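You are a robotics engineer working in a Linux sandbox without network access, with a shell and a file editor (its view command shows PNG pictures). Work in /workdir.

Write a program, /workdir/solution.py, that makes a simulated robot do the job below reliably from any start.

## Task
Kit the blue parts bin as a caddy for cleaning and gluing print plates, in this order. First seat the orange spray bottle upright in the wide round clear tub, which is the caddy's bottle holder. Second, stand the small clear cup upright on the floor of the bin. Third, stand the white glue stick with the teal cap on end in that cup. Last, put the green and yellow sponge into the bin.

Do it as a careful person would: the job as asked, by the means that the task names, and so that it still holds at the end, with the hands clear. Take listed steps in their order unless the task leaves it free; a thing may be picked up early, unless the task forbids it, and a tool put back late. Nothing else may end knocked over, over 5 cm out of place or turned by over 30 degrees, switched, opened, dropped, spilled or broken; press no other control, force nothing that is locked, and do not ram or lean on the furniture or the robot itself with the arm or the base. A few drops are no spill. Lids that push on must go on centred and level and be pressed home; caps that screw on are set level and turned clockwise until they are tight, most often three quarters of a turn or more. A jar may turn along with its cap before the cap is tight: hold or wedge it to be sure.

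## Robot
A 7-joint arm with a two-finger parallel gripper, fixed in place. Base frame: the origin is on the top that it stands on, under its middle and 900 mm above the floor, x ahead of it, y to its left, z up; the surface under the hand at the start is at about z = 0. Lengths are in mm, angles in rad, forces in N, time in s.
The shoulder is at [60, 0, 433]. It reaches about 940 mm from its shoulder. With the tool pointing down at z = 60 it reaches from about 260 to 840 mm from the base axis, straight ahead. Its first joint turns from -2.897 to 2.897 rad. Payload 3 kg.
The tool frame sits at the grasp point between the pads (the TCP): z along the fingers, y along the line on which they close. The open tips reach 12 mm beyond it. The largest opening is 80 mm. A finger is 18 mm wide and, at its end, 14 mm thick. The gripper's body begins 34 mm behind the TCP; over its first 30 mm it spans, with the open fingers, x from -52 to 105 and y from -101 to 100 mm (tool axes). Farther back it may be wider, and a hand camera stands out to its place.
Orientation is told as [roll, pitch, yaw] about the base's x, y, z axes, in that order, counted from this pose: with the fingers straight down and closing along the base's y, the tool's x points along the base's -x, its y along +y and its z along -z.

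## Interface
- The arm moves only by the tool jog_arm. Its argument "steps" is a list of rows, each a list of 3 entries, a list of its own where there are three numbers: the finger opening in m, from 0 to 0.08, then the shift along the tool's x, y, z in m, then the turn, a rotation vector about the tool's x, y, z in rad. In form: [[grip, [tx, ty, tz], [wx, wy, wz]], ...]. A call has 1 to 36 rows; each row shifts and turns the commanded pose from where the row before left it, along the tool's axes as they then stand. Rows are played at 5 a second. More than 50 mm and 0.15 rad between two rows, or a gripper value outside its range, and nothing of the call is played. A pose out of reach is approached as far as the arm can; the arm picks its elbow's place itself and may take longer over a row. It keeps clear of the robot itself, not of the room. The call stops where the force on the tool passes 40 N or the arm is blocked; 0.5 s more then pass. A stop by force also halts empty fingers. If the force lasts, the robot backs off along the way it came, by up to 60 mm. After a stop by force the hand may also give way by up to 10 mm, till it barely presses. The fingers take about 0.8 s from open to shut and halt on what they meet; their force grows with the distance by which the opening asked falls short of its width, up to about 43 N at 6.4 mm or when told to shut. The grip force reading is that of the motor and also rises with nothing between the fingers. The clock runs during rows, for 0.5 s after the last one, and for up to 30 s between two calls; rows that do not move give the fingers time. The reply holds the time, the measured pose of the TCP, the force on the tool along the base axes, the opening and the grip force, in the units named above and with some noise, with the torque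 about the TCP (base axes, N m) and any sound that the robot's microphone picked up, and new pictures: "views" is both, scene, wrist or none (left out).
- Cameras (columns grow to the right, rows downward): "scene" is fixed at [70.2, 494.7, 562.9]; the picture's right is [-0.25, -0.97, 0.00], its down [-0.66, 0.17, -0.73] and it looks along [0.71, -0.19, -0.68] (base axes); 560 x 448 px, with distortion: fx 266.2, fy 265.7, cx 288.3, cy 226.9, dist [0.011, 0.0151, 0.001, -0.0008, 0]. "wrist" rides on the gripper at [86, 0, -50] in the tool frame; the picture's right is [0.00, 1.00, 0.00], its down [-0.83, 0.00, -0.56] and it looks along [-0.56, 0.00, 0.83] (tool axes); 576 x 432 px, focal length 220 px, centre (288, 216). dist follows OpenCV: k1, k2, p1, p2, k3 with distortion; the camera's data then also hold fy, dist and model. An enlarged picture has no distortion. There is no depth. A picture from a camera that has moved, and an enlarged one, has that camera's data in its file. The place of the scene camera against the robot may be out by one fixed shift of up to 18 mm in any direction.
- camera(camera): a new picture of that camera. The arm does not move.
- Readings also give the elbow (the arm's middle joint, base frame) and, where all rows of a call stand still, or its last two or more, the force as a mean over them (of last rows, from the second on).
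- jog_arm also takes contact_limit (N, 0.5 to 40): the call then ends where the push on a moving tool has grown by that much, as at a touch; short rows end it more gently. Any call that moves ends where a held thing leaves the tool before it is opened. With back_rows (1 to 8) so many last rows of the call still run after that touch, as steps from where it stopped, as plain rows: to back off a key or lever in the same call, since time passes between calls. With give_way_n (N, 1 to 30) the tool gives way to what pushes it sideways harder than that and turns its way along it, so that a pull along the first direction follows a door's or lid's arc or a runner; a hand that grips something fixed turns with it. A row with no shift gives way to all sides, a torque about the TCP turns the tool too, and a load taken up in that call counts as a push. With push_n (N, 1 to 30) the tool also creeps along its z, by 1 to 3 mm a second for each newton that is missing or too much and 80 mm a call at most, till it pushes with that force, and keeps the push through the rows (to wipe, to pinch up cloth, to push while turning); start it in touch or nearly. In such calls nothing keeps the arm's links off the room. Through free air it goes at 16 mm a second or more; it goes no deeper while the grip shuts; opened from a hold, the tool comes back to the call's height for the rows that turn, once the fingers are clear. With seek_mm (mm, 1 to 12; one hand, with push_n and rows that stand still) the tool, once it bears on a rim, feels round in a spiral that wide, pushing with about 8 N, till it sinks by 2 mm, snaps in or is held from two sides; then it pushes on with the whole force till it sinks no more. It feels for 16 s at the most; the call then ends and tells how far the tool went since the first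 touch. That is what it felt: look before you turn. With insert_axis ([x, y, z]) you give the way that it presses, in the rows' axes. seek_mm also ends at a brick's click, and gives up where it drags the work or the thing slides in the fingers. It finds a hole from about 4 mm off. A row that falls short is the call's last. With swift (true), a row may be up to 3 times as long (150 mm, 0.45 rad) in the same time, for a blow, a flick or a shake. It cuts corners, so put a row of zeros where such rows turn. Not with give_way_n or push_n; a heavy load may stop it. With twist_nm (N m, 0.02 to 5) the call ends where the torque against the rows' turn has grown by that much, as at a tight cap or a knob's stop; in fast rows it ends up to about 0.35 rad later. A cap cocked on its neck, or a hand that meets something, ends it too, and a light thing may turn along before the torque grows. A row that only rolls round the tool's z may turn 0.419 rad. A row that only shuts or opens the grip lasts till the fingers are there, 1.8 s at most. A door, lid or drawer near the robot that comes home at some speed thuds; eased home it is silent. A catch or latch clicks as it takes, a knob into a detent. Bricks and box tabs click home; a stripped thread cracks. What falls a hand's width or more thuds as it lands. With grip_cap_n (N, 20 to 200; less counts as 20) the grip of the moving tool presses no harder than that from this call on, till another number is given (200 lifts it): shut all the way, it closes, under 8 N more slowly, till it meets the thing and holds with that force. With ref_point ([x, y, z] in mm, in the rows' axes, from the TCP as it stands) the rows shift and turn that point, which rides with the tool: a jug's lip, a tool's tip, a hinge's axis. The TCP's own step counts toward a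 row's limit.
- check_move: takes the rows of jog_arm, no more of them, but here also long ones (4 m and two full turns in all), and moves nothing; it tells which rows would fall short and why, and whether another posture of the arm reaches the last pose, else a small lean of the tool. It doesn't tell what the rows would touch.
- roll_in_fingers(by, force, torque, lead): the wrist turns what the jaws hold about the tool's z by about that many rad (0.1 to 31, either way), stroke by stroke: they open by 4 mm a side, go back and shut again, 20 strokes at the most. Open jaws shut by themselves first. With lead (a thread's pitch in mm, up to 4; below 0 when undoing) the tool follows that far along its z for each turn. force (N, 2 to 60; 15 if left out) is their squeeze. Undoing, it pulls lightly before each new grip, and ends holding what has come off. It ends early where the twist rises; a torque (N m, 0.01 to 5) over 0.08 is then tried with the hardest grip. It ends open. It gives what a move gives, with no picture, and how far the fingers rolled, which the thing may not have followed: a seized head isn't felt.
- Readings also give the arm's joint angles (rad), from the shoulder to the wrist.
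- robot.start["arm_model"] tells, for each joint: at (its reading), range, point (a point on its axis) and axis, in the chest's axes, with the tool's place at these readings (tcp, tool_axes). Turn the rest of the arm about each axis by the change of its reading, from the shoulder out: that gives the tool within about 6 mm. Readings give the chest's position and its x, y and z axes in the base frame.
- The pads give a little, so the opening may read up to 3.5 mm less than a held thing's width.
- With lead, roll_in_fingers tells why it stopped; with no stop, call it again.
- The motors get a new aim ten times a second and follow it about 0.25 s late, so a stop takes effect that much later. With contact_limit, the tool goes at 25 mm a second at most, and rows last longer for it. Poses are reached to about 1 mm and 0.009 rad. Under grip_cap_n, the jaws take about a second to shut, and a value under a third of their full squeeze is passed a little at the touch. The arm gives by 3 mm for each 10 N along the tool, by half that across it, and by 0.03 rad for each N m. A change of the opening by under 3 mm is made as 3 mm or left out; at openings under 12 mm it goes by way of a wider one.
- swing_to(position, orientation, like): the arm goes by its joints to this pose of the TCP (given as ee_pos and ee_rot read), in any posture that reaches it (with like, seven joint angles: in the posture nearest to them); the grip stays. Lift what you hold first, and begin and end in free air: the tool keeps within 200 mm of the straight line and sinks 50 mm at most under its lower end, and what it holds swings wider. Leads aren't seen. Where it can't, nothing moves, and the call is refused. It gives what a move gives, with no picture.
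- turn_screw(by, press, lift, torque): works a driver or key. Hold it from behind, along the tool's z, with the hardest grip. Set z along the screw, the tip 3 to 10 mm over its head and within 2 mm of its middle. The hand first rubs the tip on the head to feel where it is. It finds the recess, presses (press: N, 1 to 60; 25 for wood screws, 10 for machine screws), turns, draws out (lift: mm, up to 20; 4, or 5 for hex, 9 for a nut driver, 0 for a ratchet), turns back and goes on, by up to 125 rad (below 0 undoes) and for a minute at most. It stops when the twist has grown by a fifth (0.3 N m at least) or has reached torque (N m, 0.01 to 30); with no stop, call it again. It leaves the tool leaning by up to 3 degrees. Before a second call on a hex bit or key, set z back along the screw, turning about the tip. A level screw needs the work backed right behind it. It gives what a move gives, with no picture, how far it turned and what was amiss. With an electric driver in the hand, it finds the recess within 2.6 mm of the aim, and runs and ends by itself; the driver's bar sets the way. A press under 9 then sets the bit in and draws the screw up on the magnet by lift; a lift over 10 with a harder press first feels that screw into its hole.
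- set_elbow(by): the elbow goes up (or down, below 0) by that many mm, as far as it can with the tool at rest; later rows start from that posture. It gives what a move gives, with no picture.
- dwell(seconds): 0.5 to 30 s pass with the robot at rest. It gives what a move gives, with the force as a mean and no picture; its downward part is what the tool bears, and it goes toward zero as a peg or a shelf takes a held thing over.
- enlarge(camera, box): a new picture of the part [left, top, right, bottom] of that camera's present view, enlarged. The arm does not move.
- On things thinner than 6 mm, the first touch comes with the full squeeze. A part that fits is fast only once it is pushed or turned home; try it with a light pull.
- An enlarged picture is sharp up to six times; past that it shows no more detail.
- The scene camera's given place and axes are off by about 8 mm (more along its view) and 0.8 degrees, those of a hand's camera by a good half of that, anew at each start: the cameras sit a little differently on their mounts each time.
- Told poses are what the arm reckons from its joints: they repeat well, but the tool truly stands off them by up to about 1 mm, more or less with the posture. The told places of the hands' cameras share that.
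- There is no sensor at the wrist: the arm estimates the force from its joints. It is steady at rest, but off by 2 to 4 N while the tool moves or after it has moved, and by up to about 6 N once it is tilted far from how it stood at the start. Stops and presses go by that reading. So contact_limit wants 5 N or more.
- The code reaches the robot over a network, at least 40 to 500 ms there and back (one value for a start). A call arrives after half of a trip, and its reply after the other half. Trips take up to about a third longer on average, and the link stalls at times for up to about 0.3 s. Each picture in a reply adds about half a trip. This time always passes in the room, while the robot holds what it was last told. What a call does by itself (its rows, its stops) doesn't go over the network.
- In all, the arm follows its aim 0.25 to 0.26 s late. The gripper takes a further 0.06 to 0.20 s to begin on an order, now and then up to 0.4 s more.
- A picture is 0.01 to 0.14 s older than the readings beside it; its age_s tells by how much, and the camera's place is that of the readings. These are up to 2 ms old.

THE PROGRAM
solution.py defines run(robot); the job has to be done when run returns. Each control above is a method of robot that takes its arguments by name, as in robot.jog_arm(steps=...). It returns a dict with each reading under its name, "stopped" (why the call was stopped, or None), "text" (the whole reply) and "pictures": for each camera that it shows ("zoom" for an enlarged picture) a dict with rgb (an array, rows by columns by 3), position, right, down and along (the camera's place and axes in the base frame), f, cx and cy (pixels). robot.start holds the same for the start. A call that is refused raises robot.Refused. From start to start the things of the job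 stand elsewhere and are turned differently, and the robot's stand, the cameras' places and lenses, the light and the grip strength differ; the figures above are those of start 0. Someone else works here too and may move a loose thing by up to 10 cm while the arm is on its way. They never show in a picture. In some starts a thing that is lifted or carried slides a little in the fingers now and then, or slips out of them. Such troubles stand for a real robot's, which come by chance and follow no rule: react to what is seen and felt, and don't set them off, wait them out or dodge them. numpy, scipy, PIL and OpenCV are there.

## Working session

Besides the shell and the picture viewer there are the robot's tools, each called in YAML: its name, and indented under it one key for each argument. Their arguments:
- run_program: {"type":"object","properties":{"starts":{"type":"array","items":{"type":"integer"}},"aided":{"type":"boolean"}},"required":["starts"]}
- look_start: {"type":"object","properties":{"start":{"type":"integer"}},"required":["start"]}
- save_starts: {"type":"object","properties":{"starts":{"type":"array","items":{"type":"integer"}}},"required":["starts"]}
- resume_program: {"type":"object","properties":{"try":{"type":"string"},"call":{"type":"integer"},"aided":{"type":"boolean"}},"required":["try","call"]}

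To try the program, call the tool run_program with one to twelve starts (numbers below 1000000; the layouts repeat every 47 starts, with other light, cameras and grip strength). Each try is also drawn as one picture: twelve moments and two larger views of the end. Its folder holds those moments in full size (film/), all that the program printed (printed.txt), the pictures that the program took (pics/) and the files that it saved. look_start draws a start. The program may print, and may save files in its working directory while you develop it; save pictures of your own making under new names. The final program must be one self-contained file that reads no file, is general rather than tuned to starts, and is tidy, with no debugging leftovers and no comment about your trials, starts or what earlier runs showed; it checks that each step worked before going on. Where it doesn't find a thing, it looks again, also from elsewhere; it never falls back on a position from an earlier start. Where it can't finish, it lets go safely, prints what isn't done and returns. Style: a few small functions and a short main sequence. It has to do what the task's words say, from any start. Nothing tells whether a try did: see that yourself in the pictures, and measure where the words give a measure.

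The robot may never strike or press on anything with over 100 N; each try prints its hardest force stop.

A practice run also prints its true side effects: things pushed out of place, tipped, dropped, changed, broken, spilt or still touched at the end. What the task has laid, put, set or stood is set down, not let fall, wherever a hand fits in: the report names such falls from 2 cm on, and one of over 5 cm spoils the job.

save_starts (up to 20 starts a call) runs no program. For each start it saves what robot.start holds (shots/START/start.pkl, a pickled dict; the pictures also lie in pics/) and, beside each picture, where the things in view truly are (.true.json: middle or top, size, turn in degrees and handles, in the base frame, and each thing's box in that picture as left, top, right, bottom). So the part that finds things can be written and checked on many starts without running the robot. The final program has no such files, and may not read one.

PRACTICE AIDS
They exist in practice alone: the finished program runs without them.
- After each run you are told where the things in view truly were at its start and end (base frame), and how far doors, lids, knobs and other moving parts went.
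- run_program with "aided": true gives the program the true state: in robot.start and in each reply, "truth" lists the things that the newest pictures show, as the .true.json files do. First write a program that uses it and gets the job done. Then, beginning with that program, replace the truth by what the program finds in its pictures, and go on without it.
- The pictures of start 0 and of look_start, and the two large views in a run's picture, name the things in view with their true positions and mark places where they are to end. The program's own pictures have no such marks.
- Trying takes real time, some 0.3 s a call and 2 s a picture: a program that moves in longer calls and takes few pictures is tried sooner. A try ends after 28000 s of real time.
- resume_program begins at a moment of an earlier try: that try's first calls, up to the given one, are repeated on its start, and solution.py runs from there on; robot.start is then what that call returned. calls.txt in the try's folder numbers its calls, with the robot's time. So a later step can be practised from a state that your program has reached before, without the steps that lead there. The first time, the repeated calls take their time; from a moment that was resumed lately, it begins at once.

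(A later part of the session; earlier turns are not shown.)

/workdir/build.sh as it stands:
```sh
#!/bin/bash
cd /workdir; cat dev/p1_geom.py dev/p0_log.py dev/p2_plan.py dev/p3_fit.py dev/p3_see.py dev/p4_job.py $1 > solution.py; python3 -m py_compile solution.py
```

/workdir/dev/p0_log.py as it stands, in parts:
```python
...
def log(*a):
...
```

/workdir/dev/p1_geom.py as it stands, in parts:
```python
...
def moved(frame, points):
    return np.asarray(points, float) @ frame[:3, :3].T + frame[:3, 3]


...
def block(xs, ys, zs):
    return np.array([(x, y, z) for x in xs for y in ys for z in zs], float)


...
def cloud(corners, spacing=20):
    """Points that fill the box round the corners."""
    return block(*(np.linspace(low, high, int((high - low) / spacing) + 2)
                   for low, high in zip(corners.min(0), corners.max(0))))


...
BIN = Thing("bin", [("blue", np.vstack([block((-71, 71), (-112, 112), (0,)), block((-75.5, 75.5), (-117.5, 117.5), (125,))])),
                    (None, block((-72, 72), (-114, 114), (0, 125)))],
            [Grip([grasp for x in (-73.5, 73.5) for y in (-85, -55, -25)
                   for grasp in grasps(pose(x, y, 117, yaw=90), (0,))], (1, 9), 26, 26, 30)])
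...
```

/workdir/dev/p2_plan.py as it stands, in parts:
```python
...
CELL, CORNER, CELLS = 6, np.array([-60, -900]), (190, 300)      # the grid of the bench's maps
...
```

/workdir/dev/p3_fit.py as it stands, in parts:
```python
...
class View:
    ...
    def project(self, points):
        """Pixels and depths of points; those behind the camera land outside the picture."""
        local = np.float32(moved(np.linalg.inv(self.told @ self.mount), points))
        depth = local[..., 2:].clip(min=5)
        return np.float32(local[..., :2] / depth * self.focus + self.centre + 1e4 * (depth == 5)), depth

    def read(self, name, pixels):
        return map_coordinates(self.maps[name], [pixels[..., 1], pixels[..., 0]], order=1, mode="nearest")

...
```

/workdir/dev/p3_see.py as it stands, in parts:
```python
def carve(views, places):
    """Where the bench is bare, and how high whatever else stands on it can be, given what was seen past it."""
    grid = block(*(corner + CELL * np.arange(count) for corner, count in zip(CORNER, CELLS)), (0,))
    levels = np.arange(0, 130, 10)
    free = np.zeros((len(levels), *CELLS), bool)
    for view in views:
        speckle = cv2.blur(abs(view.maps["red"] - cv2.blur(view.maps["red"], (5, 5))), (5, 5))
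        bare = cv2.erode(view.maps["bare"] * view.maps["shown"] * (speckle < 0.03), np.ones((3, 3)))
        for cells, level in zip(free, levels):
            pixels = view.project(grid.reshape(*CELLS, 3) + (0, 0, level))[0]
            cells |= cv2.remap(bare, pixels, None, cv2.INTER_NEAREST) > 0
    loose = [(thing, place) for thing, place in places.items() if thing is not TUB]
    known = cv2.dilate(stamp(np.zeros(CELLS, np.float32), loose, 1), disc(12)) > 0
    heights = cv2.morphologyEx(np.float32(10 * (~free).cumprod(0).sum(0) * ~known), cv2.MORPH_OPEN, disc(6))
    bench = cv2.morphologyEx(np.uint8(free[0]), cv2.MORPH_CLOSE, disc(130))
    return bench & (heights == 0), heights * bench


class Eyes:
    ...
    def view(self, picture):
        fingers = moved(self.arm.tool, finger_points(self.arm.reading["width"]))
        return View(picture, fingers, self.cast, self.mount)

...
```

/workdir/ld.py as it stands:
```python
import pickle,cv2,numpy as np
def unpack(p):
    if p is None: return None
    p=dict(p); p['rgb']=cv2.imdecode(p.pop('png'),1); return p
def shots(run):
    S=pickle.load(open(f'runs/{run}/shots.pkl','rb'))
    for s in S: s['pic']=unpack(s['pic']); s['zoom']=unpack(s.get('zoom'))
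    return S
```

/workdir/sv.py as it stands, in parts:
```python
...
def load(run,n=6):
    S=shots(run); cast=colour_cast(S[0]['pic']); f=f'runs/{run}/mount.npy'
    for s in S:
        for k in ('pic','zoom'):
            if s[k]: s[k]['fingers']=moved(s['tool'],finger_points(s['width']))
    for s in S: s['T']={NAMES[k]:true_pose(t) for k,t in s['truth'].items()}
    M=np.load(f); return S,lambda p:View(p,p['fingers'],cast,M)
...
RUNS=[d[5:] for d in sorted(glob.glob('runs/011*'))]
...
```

View /workdir/v.png

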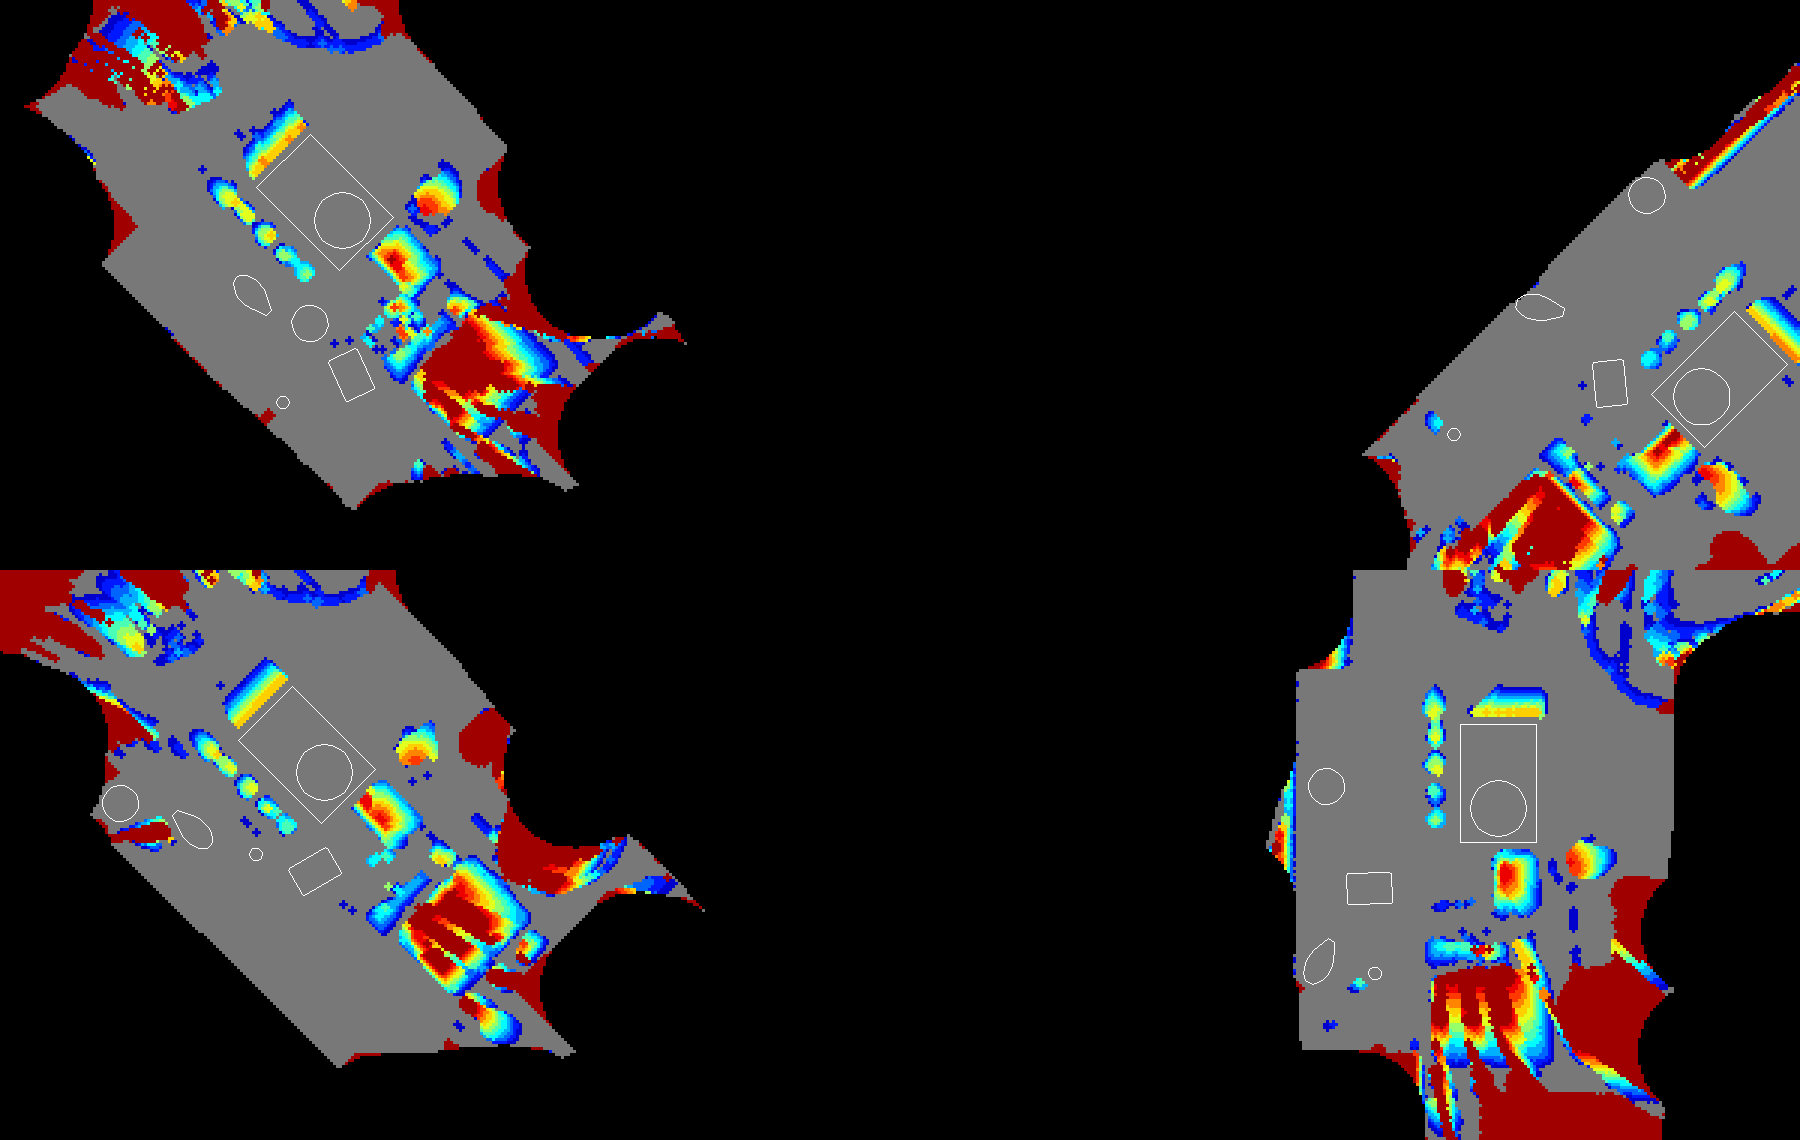

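```bash
cd /workdir && cat > t12.py <<'E'
from sv import *
np.set_printoptions(suppress=True,precision=3,linewidth=200)
for r in RUNS[::2]:
    S,V=load(r); B=S[5]['T'][BIN]; out=[]
    for s in S[:6]:
        v=V(s['pic']); red=v.maps['red']; sp=cv2.blur(abs(red-cv2.blur(red,(5,5))),(5,5)); v.maps['sp']=sp
        P=moved(B,cloud(block((-95,-65),(-280,-260),(30,)),5)); px,d=v.project(P)
        W=moved(B,cloud(block((-380,-200),(-400,100),(0,)),10)); pw,_=v.project(W); ok=(v.read('shown',pw)>0.9)&(v.read('bare',pw)>0.9)
        if v.read('shown',px).min()>0.9 and ok.any(): out.append(f"d{np.linalg.norm(P.mean(0)-v.told[:3,3]):.0f} c{np.percentile(v.read('sp',px),10):.3f} w{np.percentile(v.read('sp',pw)[ok],50):.3f}/{np.percentile(v.read('sp',pw)[ok],90):.3f}")
    print(r[9:],' | '.join(out))
E
python3 t12.py
```

```text
10 d463 c0.020 w0.011/0.021 | d435 c0.020 w0.009/0.016 | d425 c0.034 w0.011/0.021 | d411 c0.018 w0.011/0.021 | d426 c0.019 w0.008/0.025
21 d508 c0.019 w0.009/0.015 | d457 c0.018 w0.007/0.013 | d443 c0.019 w0.009/0.014 | d410 c0.018 w0.009/0.016 | d427 c0.017 w0.006/0.010
24 d471 c0.017 w0.009/0.015 | d454 c0.015 w0.010/0.015 | d409 c0.014 w0.009/0.015 | d431 c0.016 w0.008/0.013
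30 d723 c0.016 w0.009/0.018 | d489 c0.015 w0.007/0.013 | d482 c0.017 w0.009/0.021 | d417 c0.014 w0.009/0.018 | d419 c0.015 w0.006/0.013
38 d642 c0.015 w0.010/0.020 | d439 c0.016 w0.008/0.016 | d424 c0.024 w0.009/0.023 | d406 c0.019 w0.009/0.018 | d431 c0.018 w0.007/0.015
45 d409 c0.027 w0.010/0.021 | d433 c0.018 w0.009/0.019 | d421 c0.025 w0.011/0.024 | d409 c0.015 w0.010/0.023 | d430 c0.016 w0.007/0.011
```

```bash
cd /workdir && sed -i "s/sp=cv2.blur(abs(red-cv2.blur(red,(5,5))),(5,5))/sp=np.sqrt(cv2.cornerMinEigenVal(np.ascontiguousarray(red),7).clip(0))/" t12.py && python3 t12.py
```

```text
10 d463 c0.034 w0.009/0.022 | d435 c0.034 w0.009/0.020 | d425 c0.050 w0.009/0.026 | d411 c0.032 w0.009/0.022 | d426 c0.030 w0.013/0.033
21 d508 c0.030 w0.006/0.014 | d457 c0.033 w0.007/0.013 | d443 c0.030 w0.007/0.015 | d410 c0.029 w0.006/0.015 | d427 c0.027 w0.007/0.011
24 d471 c0.027 w0.012/0.019 | d454 c0.028 w0.013/0.019 | d409 c0.028 w0.012/0.018 | d431 c0.028 w0.012/0.016
30 d723 c0.020 w0.011/0.026 | d489 c0.029 w0.008/0.017 | d482 c0.026 w0.010/0.027 | d417 c0.024 w0.009/0.020 | d419 c0.024 w0.009/0.011
38 d642 c0.026 w0.008/0.026 | d439 c0.026 w0.008/0.020 | d424 c0.036 w0.008/0.027 | d406 c0.034 w0.007/0.024 | d431 c0.029 w0.010/0.025
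45 d409 c0.039 w0.012/0.026 | d433 c0.028 w0.011/0.023 | d421 c0.038 w0.013/0.033 | d409 c0.025 w0.013/0.032 | d430 c0.026 w0.010/0.017
```

```bash
cd /workdir && python3 - <<'E'
s=open('dev/p3_see.py').read()
a=s.index('        speckle = '); b=s.index('    loose = ')
s=s[:a]+'''        speckle = cv2.cornerMinEigenVal(view.maps["red"].copy(), 7)     # tells cork from the grain of wood
        bare = view.maps["bare"] * view.maps["shown"] * (speckle < 0.019 ** 2)
        for cells, level in zip(free, levels):
            pixels, depth = view.project(grid.reshape(*CELLS, 3) + (0, 0, level))
            cells |= (cv2.remap(bare, pixels, None, cv2.INTER_LINEAR) > 0.99) & (depth[..., 0] < 620)
'''+s[b:]
open('dev/p3_see.py','w').write(s)
E
./build.sh
```

```text
(no output)
```

run_program:
  starts: [22,14]
  aided: true

```text
start 22: the program ran to its end; ended at 943 s after 418 calls; force stops 0; side effects: sponge was dropped, not set down; sponge was let fall 11 cm into its place; picture: runs/012_start22/film.png
truly, at the start (base frame, mm): alcohol spray bottle middle [486.0, 391.0, 112.0], turned 42.0 degrees; sample tub middle [636.0, 212.0, 45.0], turned -135.0 degrees; rinsing cup middle [430.0, 277.0, 43.0], turned -51.0 degrees; sample bin top [672.0, 247.0, 4.0], turned -45.0 degrees; glue stick middle [272.0, 331.0, 49.0], turned -8.0 degrees; sponge middle [327.0, 194.0, 16.0]; parts bin middle [672.0, 247.0, 63.0], turned -45.0 degrees; small spray bottle trigger middle [464.0, 371.0, 180.0], turned to -0.0 degrees (shut 0.0, open 20.0); chick figurine middle [532.0, 289.0, 20.0], turned -105.0 degrees; fox figurine middle [564.0, 327.0, 25.0], turned -145.0 degrees; sanding block middle [424.0, 113.0, 15.0], turned -47.0 degrees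; penguin figurine middle [607.0, 368.0, 27.0], turned -115.0 degrees; printed box lid middle [552.0, 85.0, 11.0], turned -135.0 degrees; gnome figurine middle [648.0, 405.0, 37.0], turned -150.0 degrees
truly, at the end (base frame, mm): alcohol spray bottle middle [629.0, 213.0, 120.0], turned -60.0 degrees; sample tub middle [636.0, 212.0, 45.0], turned -135.0 degrees; rinsing cup middle [699.0, 315.0, 47.0], turned -61.0 degrees; glue stick middle [700.0, 315.0, 57.0], turned -64.0 degrees; sponge middle [468.0, 166.0, 32.0]; parts bin middle [672.0, 247.0, 63.0], turned -45.0 degrees; small spray bottle trigger middle [614.0, 240.0, 188.0], turned to -0.0 degrees (shut 0.0, open 20.0); sanding block middle [425.0, 111.0, 15.0], turned -47.0 degrees; chick figurine middle [532.0, 289.0, 20.0], turned -105.0 degrees; printed box lid middle [552.0, 85.0, 11.0], turned -135.0 degrees; fox figurine middle [564.0, 327.0, 25.0], turned -145.0 degrees; plastic scraper middle [380.0, 62.0, 6.0], turned -135.0 degrees; squirrel figurine middle [470.0, -23.0, 28.0], turned 175.0 degrees; penguin figurine middle [607.0, 368.0, 27.0], turned -115.0 degrees; scrap tin middle [661.0, 32.0, 30.0], turned -135.0 degrees; gnome figurine middle [648.0, 405.0, 37.0], turned -150.0 degrees
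truly, parts that move: small spray bottle trigger turns from 0 (shut) to 20 (open) degrees: -0 at the start, -0 to -0 on the way, -0 at the end; kitchen scale tare button slides from 0 (shut) to 2 (open) mm: -0 at the start, -0 to -0 on the way, -0 at the end
Not done: the sponge did not get to its place

start 14: the program ran to its end; ended at 551 s after 249 calls; force stops 0; side effects: none; picture: runs/012_start14/film.png
truly, at the start (base frame, mm): alcohol spray bottle middle [739.0, 60.0, 112.0], turned -126.0 degrees; sample tub middle [600.0, -300.0, 45.0], turned -180.0 degrees; rinsing cup middle [535.0, -41.0, 43.0], turned 18.0 degrees; sample bin top [650.0, -300.0, 4.0], turned -90.0 degrees; glue stick middle [268.0, 26.0, 49.0], turned 10.0 degrees; sponge middle [401.0, -80.0, 16.0]; parts bin middle [650.0, -300.0, 63.0], turned -90.0 degrees; squirrel figurine middle [316.0, -348.0, 28.0], turned 130.0 degrees; kitchen scale middle [190.0, -275.0, 9.0], turned 180.0 degrees; plastic scraper middle [312.0, -225.0, 6.0], turned 180.0 degrees; sanding block middle [380.0, -220.0, 15.0], turned -92.0 degrees; kitchen scale tare button middle [135.0, -189.0, 19.0], slid to -0.0 (shut 0.0, open 2.0); filament spool middle [180.0, -520.0, 34.0], turned -160.0 degrees; filament spool middle [450.0, -596.0, 563.0], turned -180.0 degrees; printed box lid middle [450.0, -330.0, 11.0], turned -180.0 degrees; plastic mug middle [411.0, -544.0, 55.0], turned 120.0 degrees
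truly, at the end (base frame, mm): alcohol spray bottle middle [600.0, -291.0, 120.0], turned -120.0 degrees; sample tub middle [600.0, -300.0, 45.0], turned 180.0 degrees; rinsing cup middle [716.0, -273.0, 47.0], turned 90.0 degrees; sample bin top [650.0, -300.0, 4.0], turned -90.0 degrees; glue stick middle [717.0, -275.0, 57.0], turned -72.0 degrees; sponge middle [693.0, -333.0, 52.0]; parts bin middle [650.0, -300.0, 63.0], turned -90.0 degrees; small spray bottle trigger middle [616.0, -264.0, 188.0], turned to -0.0 degrees (shut 0.0, open 20.0); penguin figurine middle [689.0, -169.0, 27.0], turned -160.0 degrees; gnome figurine middle [745.0, -172.0, 37.0], turned 165.0 degrees; fox figurine middle [629.0, -167.0, 25.0], turned 170.0 degrees; chick figurine middle [580.0, -172.0, 20.0], turned -150.0 degrees; owl figurine middle [799.0, -168.0, 30.0], turned -170.0 degrees; printed box lid middle [450.0, -330.0, 11.0], turned -180.0 degrees; scrap tin middle [490.0, -445.0, 30.0], turned -180.0 degrees; sanding block middle [380.0, -220.0, 15.0], turned -92.0 degrees
truly, parts that move: kitchen scale tare button slides from 0 (shut) to 2 (open) mm: -0 at the start, -0 to -0 on the way, -0 at the end; small spray bottle trigger turns from 0 (shut) to 20 (open) degrees: -0 at the start, -0 to -0 on the way, -0 at the end
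```

```bash
cd /workdir; cat > lg.sh <<'E'
#!/bin/bash
# lg.sh run [width]: short log
grep -v -E "^   (jog|travel|elbow)|^      search|^  grasp" runs/$1/log.txt | sed -E 's/ rpy\[[^]]*\]//; s/(see .* [0-9.-]+) \[[^]]*\]/\1/; s/, /,/g' | cut -c1-${2:-130}; echo "-- stops"; grep -n -E "STOP|heard" runs/$1/log.txt | sed -E 's/ q=\[[^]]*\]//; s/ r=\[[^]]*\]//' | cut -c1-200
E
./lg.sh 012_start14; grep elbow runs/012_start14/log.txt | head -5 | cut -c1-330
```

```text
bin [660.5,-303.1,0.0] [0.81]
bin [650.0,-309.6,0.0] [0.75]
mount [-0.25 -2.53  0.19  1.03  1.13  3.22]
see #10 survey spray bottle 0.44 err [-0.3,-4.2,0.0] yaw -1.0
see #10 survey cup 0.66 err [0.5,-1.9,0.0]
see #10 survey glue stick 0.57 err [1.8,-0.7,0.0]
see #10 survey sponge 0.54 err [0.2,-1.2,0.5] yaw -0.6
see #14 study bin 0.55 err [-0.1,-2.0,0.0] yaw -0.2
see #14 near by tub 0.59 err [-0.3,-2.7,0.0]
plan spray bottle take 29.8 leave 29.8 direct 29.8 29.8 0
see #15 confirm spray bottle 0.56 err [-1.3,-3.5,0.0] yaw 1.0
see #16 confirm spray bottle 0.56 err [-1.4,-3.3,0.0] yaw 0.5
GRIP spray bottle 24.0
see #17 sag spray bottle 0.60 err [-1.4,-3.3,4.0] yaw -0.5 -4.0
see #18 sag spray bottle 0.58 err [-1.4,-2.3,4.0] yaw -0.5 -4.0
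set down spray bottle [595.3,-300.1,208.0] short by -3.0 room [71.7 74.6]
   carry heights [26,26,26,26,26,26,26,26,36,106,126,151,151,151,151,151,151,151,151,151,151,151,151]
see #21 study bin 0.51 err [-0.1,-2.2,-0.0] yaw -0.2
see #21 study spray bottle 0.49 err [0.0,-2.2,0.0] yaw 0.3
see #21 study tub 0.51 err [-0.6,-2.8,0.0]
plan cup take 29.8 leave 9.6 direct 29.8 9.6 0
see #22 confirm cup 0.74 err [-1.8,-0.9,0.0]
see #23 confirm cup 0.05 err [-45.2,72.3,0.0] tilt 1
see #26 study cup -0.00 err [-42.6,75.8,0.0]
see #26 near by cup 0.65 err [0.8,-2.0,0.0]
plan cup take 29.8 leave 9.6 direct 29.8 9.6 0
see #27 confirm cup 0.72 err [1.0,-0.3,0.0]
see #28 confirm cup 0.71 err [1.5,-0.0,0.0]
GRIP cup 4.5
see #29 sag cup 0.60 err [2.5,-2.0,2.0] tilt 2 -1.0
see #30 sag cup 0.43 err [3.5,-3.0,2.5] tilt 4 3.5
set down cup [694.6,-295.8,80.0] short by 13.0 room [-12.3   7. ]
   carry heights [96,96,96,96,96,96,127,127,151,151,151,151,151,151,151,151,151,151,151,151]
see #33 study bin 0.52 err [-0.1,-2.0,-0.0] yaw -0.2
see #33 study spray bottle 0.47 err [-0.1,-1.8,0.0] yaw -0.2
see #33 study cup 0.50 err [0.1,-2.7,-0.0]
see #33 study tub 0.51 err [-1.5,-1.2,0.0]
plan glue stick take 27.5 leave 9.1 direct 25.8 1.3 14
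   spots [[-320.0,-33.0],[-248.0,-33.0],[-296.0,-99.0]]
  staged 15.1 18 27.5
see #34 confirm glue stick 0.79 err [1.0,-1.5,-0.0]
see #35 confirm glue stick 0.74 err [0.6,-0.8,-0.0]
GRIP glue stick 25.0
see #36 sag glue stick 0.55 err [0.6,-0.8,-3.5] 3.5
see #37 sag glue stick 0.59 err [0.6,-0.8,-3.5] 3.5
set down glue stick [618.0,-54.0,87.0] short by -3.0 room [70.4 70.4]
   carry heights [41,41,41,41,41,41,41,34,26,26,26,26,26,26,26,26,26,26,26,26,26,26]
see #40 study glue stick 0.67 err [0.0,-2.5,0.0]
plan glue stick take 29.8 leave 9.1 direct 29.2 9.1 8
see #41 confirm glue stick 0.57 err [-0.5,-1.6,0.0]
see #42 confirm glue stick 0.71 err [-0.5,-1.4,0.0]
GRIP glue stick 25.0
see #43 sag glue stick 0.77 err [-0.5,-1.4,-2.0] 2.0
see #44 sag glue stick 0.79 err [0.5,-1.4,-1.0] 2.0
set down glue stick [716.1,-274.7,95.0] short by 2.0 room [-2.5  6.8]
   carry heights [26,26,26,26,28,135,135,135,151,151,151,151,151,151,151,151]
see #47 study bin 0.53 err [-0.1,-2.0,-0.0] yaw -0.2
see #47 study spray bottle 0.48 err [-0.2,-1.9,0.0] yaw 0.1
see #47 study cup 0.50 err [-0.2,-2.1,-0.0]
see #47 study glue stick 0.52 err [-0.6,-1.5,-0.0]
see #47 study tub 0.51 err [-0.8,-2.4,0.0]
plan sponge take 25.6 leave 9.6 direct 6.4 -1.0 0
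   spots [[-254.0,-33.0],[-320.0,-57.0],[-254.0,-105.0]]
  staged 14.8 5 19.8
see #48 confirm sponge 0.63 err [0.6,-1.5,0.5] yaw -0.5
see #49 confirm sponge 0.43 err [-1.0,-0.7,0.5] yaw -0.7
GRIP sponge 25.9
see #50 sag sponge 0.35 err [-1.0,-0.7,0.5] yaw -7.9 -1.0
see #51 sag sponge 0.21 err [-0.0,-0.7,-3.0] yaw -9.0 6.5
set down sponge [622.9,-43.1,78.0] short by -3.0 room [129.3 129.3]
   carry heights [56,56,56,55,55,54,53,52,51,49,48,47,46,44,42,41,39,42,40,38,37,35,33,31,30,28,28,28,28,28,27,27,27,27,27,27,27,2
see #54 study sponge 0.54 err [0.8,-0.4,0.0] yaw -0.9
plan sponge take 29.8 leave 9.6 direct 29.8 9.6 23
see #55 confirm sponge 0.67 err [-1.2,1.0,0.0] yaw -0.5
see #56 confirm sponge 0.63 err [-1.9,1.1,0.0] yaw 0.4
GRIP sponge 11.2
see #57 sag sponge 0.43 err [-1.9,2.1,2.0] yaw -0.9 -1.0
see #58 sag sponge 0.48 err [-1.9,2.1,-1.0] yaw -0.9 2.0
set down sponge [680.8,-322.1,91.0] short by 12.0 room [-3.  7.]
   carry heights [26,26,26,26,26,76,106,126,151,151,151,151,151,151,151,151,151,151,151]
see #61 study bin 0.53 err [-0.1,-1.7,-0.0] yaw -0.1
see #61 study spray bottle 0.49 err [-0.0,-1.8,0.0] yaw -0.4
see #61 study cup 0.50 err [0.2,-2.1,0.0]
see #61 study glue stick 0.50 err [-0.3,-1.4,0.0]
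see #61 study sponge 0.46 err [0.9,-0.7,-0.0] yaw -1.3
see #61 study tub 0.51 err [-0.6,-2.4,0.0]
END bin [0.0,0.0,0.0]
END spray bottle [-2.3,-53.7,8.0]
END cup [-26.8,66.2,4.0]
END glue stick [-25.6,66.7,8.0]
END sponge [31.8,44.1,52.0]
END tub [0.8,-50.5,4.0]
-- stops
166:   jog 6 {'contact_limit': 8} t=312.9 p=[618.1, -53.6, 87.0] F=[0.7, 0.2, -1.0] w=25.0 ff=26.5 STOP stopped in row 6: the force on the tool changed by as much as was asked; the commanded pose now 
   elbow t=18.1 p=[361.4, -183.1, 389.6] r=[-0.004, 0.0, 0.32] F=[0.4, -0.1, 0.6] w=80.0 ff=0.0 q=[-0.78, -0.58, 0.23, 2.73, 0.15, 0.98, -0.99] TEXT out of reach, approached as far as the arm can: row 1
   elbow t=27.9 p=[407.2, -131.8, 390.9] r=[0.002, -0.002, -1.771] F=[-0.2, -0.1, 1.3] w=80.0 ff=0.1 q=[-0.71, -0.53, 0.34, 2.68, 0.2, 0.98, 1.25] TEXT out of reach, approached as far as the arm can: row 1
   elbow t=33.9 p=[604.9, -244.0, 330.0] r=[-0.002, 0.007, -1.798] F=[-0.8, 0.5, 0.6] w=80.0 ff=0.1 q=[-0.76, 0.27, 0.35, 2.0, -0.11, 0.89, 1.45] TEXT out of reach, approached as far as the arm can: row 1
   elbow t=43.0 p=[558.8, -293.1, 329.9] r=[-0.004, 0.002, 0.307] F=[-1.0, -0.3, 0.6] w=80.0 ff=0.1 q=[-1.11, 0.25, 0.6, 2.07, -0.19, 0.87, -0.71] TEXT out of reach, approached as far as the arm can: row 1
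   elbow t=52.5 p=[626.7, -308.1, 330.3] r=[-0.003, 0.002, 2.402] F=[0.0, 0.2, 0.5] w=80.0 ff=0.1 q=[-0.99, 0.45, 0.55, 1.8, -0.28, 0.97, -2.73] TEXT out of reach, approached as far as the arm can: row 1
```

```bash
cd /workdir && grep -B1 elbow runs/012_start14/log.txt | grep -v '^--' | head -14 | sed -E 's/ r=.* q=/ q=/' | cut -c1-250; grep -n -i elbow runs/012_start14/calls.txt | head -3; echo; ./lg.sh 012_start22 | sed -n '/plan sponge/,$p' | grep -v -E "study (bin|spray|cup|glue|tub)" | head -90
```

```text
   jog 32 {} t=17.2 p=[361.4, -183.1, 389.7] q=[-0.78, -0.58, 0.23, 2.73, 0.15, 0.98, -0.99]
   elbow t=18.1 p=[361.4, -183.1, 389.6] q=[-0.78, -0.58, 0.23, 2.73, 0.15, 0.98, -0.99] TEXT out of reach, approached as far as the arm can: row 1
   jog 32 {} t=26.5 p=[407.9, -132.0, 390.8] q=[-1.13, -0.66, 0.74, 2.66, 0.49, 1.06, 1.01]
   elbow t=27.9 p=[407.2, -131.8, 390.9] q=[-0.71, -0.53, 0.34, 2.68, 0.2, 0.98, 1.25] TEXT out of reach, approached as far as the arm can: row 1
   jog 16 {} t=33.0 p=[605.0, -243.9, 329.7] q=[-0.76, 0.28, 0.35, 2.0, -0.11, 0.89, 1.45]
   elbow t=33.9 p=[604.9, -244.0, 330.0] q=[-0.76, 0.27, 0.35, 2.0, -0.11, 0.89, 1.45] TEXT out of reach, approached as far as the arm can: row 1
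   jog 33 {} t=42.1 p=[558.8, -293.2, 329.9] q=[-1.11, 0.25, 0.6, 2.07, -0.19, 0.87, -0.71]
   elbow t=43.0 p=[558.8, -293.1, 329.9] q=[-1.11, 0.25, 0.6, 2.07, -0.19, 0.87, -0.71] TEXT out of reach, approached as far as the arm can: row 1
   jog 33 {} t=51.2 p=[626.2, -308.2, 330.4] q=[-1.25, 0.56, 0.87, 1.78, -0.49, 1.03, -2.59]
   elbow t=52.5 p=[626.7, -308.1, 330.3] q=[-0.99, 0.45, 0.55, 1.8, -0.28, 0.97, -2.73] TEXT out of reach, approached as far as the arm can: row 1
   jog 20 {} t=58.2 p=[719.1, -11.9, 359.5] q=[-0.61, 0.51, 0.7, 1.69, -0.36, 1.09, -2.67]
   elbow t=59.3 p=[719.1, -11.8, 359.8] q=[-0.47, 0.46, 0.53, 1.69, -0.26, 1.07, -2.73] TEXT out of reach, approached as far as the arm can: row 1
   jog 33 {} t=67.5 p=[651.0, -28.6, 358.9] q=[-0.3, 0.21, 0.27, 2.0, -0.07, 0.93, -0.78]
   elbow t=68.4 p=[651.0, -28.5, 359.0] q=[-0.3, 0.21, 0.27, 2.0, -0.07, 0.93, -0.78] TEXT out of reach, approached as far as the arm can: row 1
6:6 18.1 s set_elbow
10:10 27.9 s set_elbow
14:14 33.9 s set_elbow

plan sponge take 0.6 leave 9.6 direct 0.5 -1.0 0
   spots [[-283.0,-47.0],[-245.0,-111.0],[-317.0,-115.0]]
  staged 4.0 7 0.1
see #48 confirm sponge 0.69 err [1.6,0.0,0.5] yaw 179.8
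see #49 confirm sponge 0.45 err [0.2,-1.2,0.5] yaw 179.8
GRIP sponge 22.8
see #50 sag sponge 0.31 err [0.2,-0.2,0.5] yaw -169.1 -1.0
see #51 sag sponge 0.14 err [0.2,0.8,-3.0] yaw -171.9 9.5
set down sponge [367.8,396.8,78.0] short by -3.0 room [99. 99.]
   carry heights [146,146,146,146,145,145,144,144,143,142,141,140,122,118,108,107,106,104,107,123,127,127,147,147,147,147,147,147,
LOST sponge
see #54 study sponge 0.00 err [-83.4,97.0,8.6] yaw -67.0
see #54 near by sponge 0.26 err [5.2,1.0,-16.0] yaw 70.7
see #63 study sponge 0.31 err [1.4,4.4,-16.0] yaw 64.6
plan sponge take 0.6 leave 9.6 direct -1.0 -1.0 0
   spots [[-283.0,-47.0],[-245.0,-111.0],[-317.0,-115.0]]
  staged 3.6 5 0.1
see #64 confirm sponge 0.24 err [10.1,21.9,-16.0] yaw 59.4
see #67 study sponge 0.30 err [1.6,4.3,-16.0] yaw 64.9
plan sponge take 0.6 leave 9.6 direct -1.0 -1.0 0
   spots [[-283.0,-47.0],[-245.0,-111.0],[-317.0,-115.0]]
  staged 3.6 5 0.1
see #68 confirm sponge 0.04 err [-1.4,3.8,-16.0] yaw 65.9
see #71 study sponge 0.32 err [2.1,3.6,-16.0] yaw 66.8
plan sponge take 0.6 leave 9.6 direct -1.0 -1.0 0
   spots [[-283.0,-47.0],[-245.0,-111.0],[-317.0,-115.0]]
  staged 3.7 5 0.1
see #72 confirm sponge 0.16 err [22.0,18.3,-16.0] yaw 71.3
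see #75 study sponge 0.31 err [1.5,4.1,-16.0] yaw 65.2
plan sponge take 0.6 leave 9.6 direct -1.0 -1.0 0
   spots [[-283.0,-47.0],[-245.0,-111.0],[-317.0,-115.0]]
  staged 3.7 5 0.1
see #76 confirm sponge 0.04 err [-1.1,5.0,-16.0] yaw 63.1
see #79 study sponge 0.32 err [2.0,3.7,-16.0] yaw 67.0
plan sponge take 0.6 leave 9.6 direct -1.0 -1.0 0
   spots [[-283.0,-47.0],[-245.0,-111.0],[-317.0,-115.0]]
  staged 3.7 5 0.1
see #80 confirm sponge 0.19 err [21.7,15.4,-16.0] yaw 64.8
see #83 study sponge 0.32 err [1.6,4.0,-16.0] yaw 66.1
plan sponge take 0.6 leave 9.6 direct -1.0 -1.0 0
   spots [[-283.0,-47.0],[-245.0,-111.0],[-317.0,-115.0]]
  staged 3.7 5 0.1
see #84 confirm sponge 0.03 err [-2.6,4.7,-16.0] yaw 64.4
see #87 study sponge 0.30 err [1.6,4.1,-16.0] yaw 65.2
plan sponge take 0.6 leave 9.6 direct -1.0 -1.0 0
   spots [[-283.0,-47.0],[-245.0,-111.0],[-317.0,-115.0]]
  staged 3.7 5 0.1
see #88 confirm sponge 0.04 err [-1.5,4.6,-16.0] yaw 65.6
see #91 study sponge 0.31 err [2.1,3.4,-16.0] yaw 66.9
plan sponge take 0.6 leave 9.6 direct -1.0 -1.0 0
   spots [[-283.0,-47.0],[-245.0,-111.0],[-317.0,-115.0]]
  staged 3.7 5 0.1
see #92 confirm sponge 0.21 err [24.1,13.8,-16.0] yaw 59.4
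see #95 study sponge 0.31 err [1.6,4.2,-16.0] yaw 65.6
-- stops
71:   jog 6 {'contact_limit': 8} t=150.6 p=[633.0, 209.7, 208.0] F=[0.2, -0.5, -3.6] w=24.1 ff=40.1 STOP stopped in row 6: the force on the tool changed by as much as was asked; the commanded pose now
162:   jog 6 {'contact_limit': 8} t=299.5 p=[270.9, 330.1, 99.4] F=[-1.1, -1.1, 1.4] w=23.8 ff=21.1 STOP stopped in row 5: the force on the tool changed by as much as was asked; the commanded pose now
239:   jog 36 {} t=432.6 p=[373.9, 280.0, 182.2] F=[-2.7, -1.8, 2.3] w=4.3 ff=0.0 STOP stopped in row 8: the held thing left the tool; the commanded pose is now the measured one TEXT out of reach, app
```

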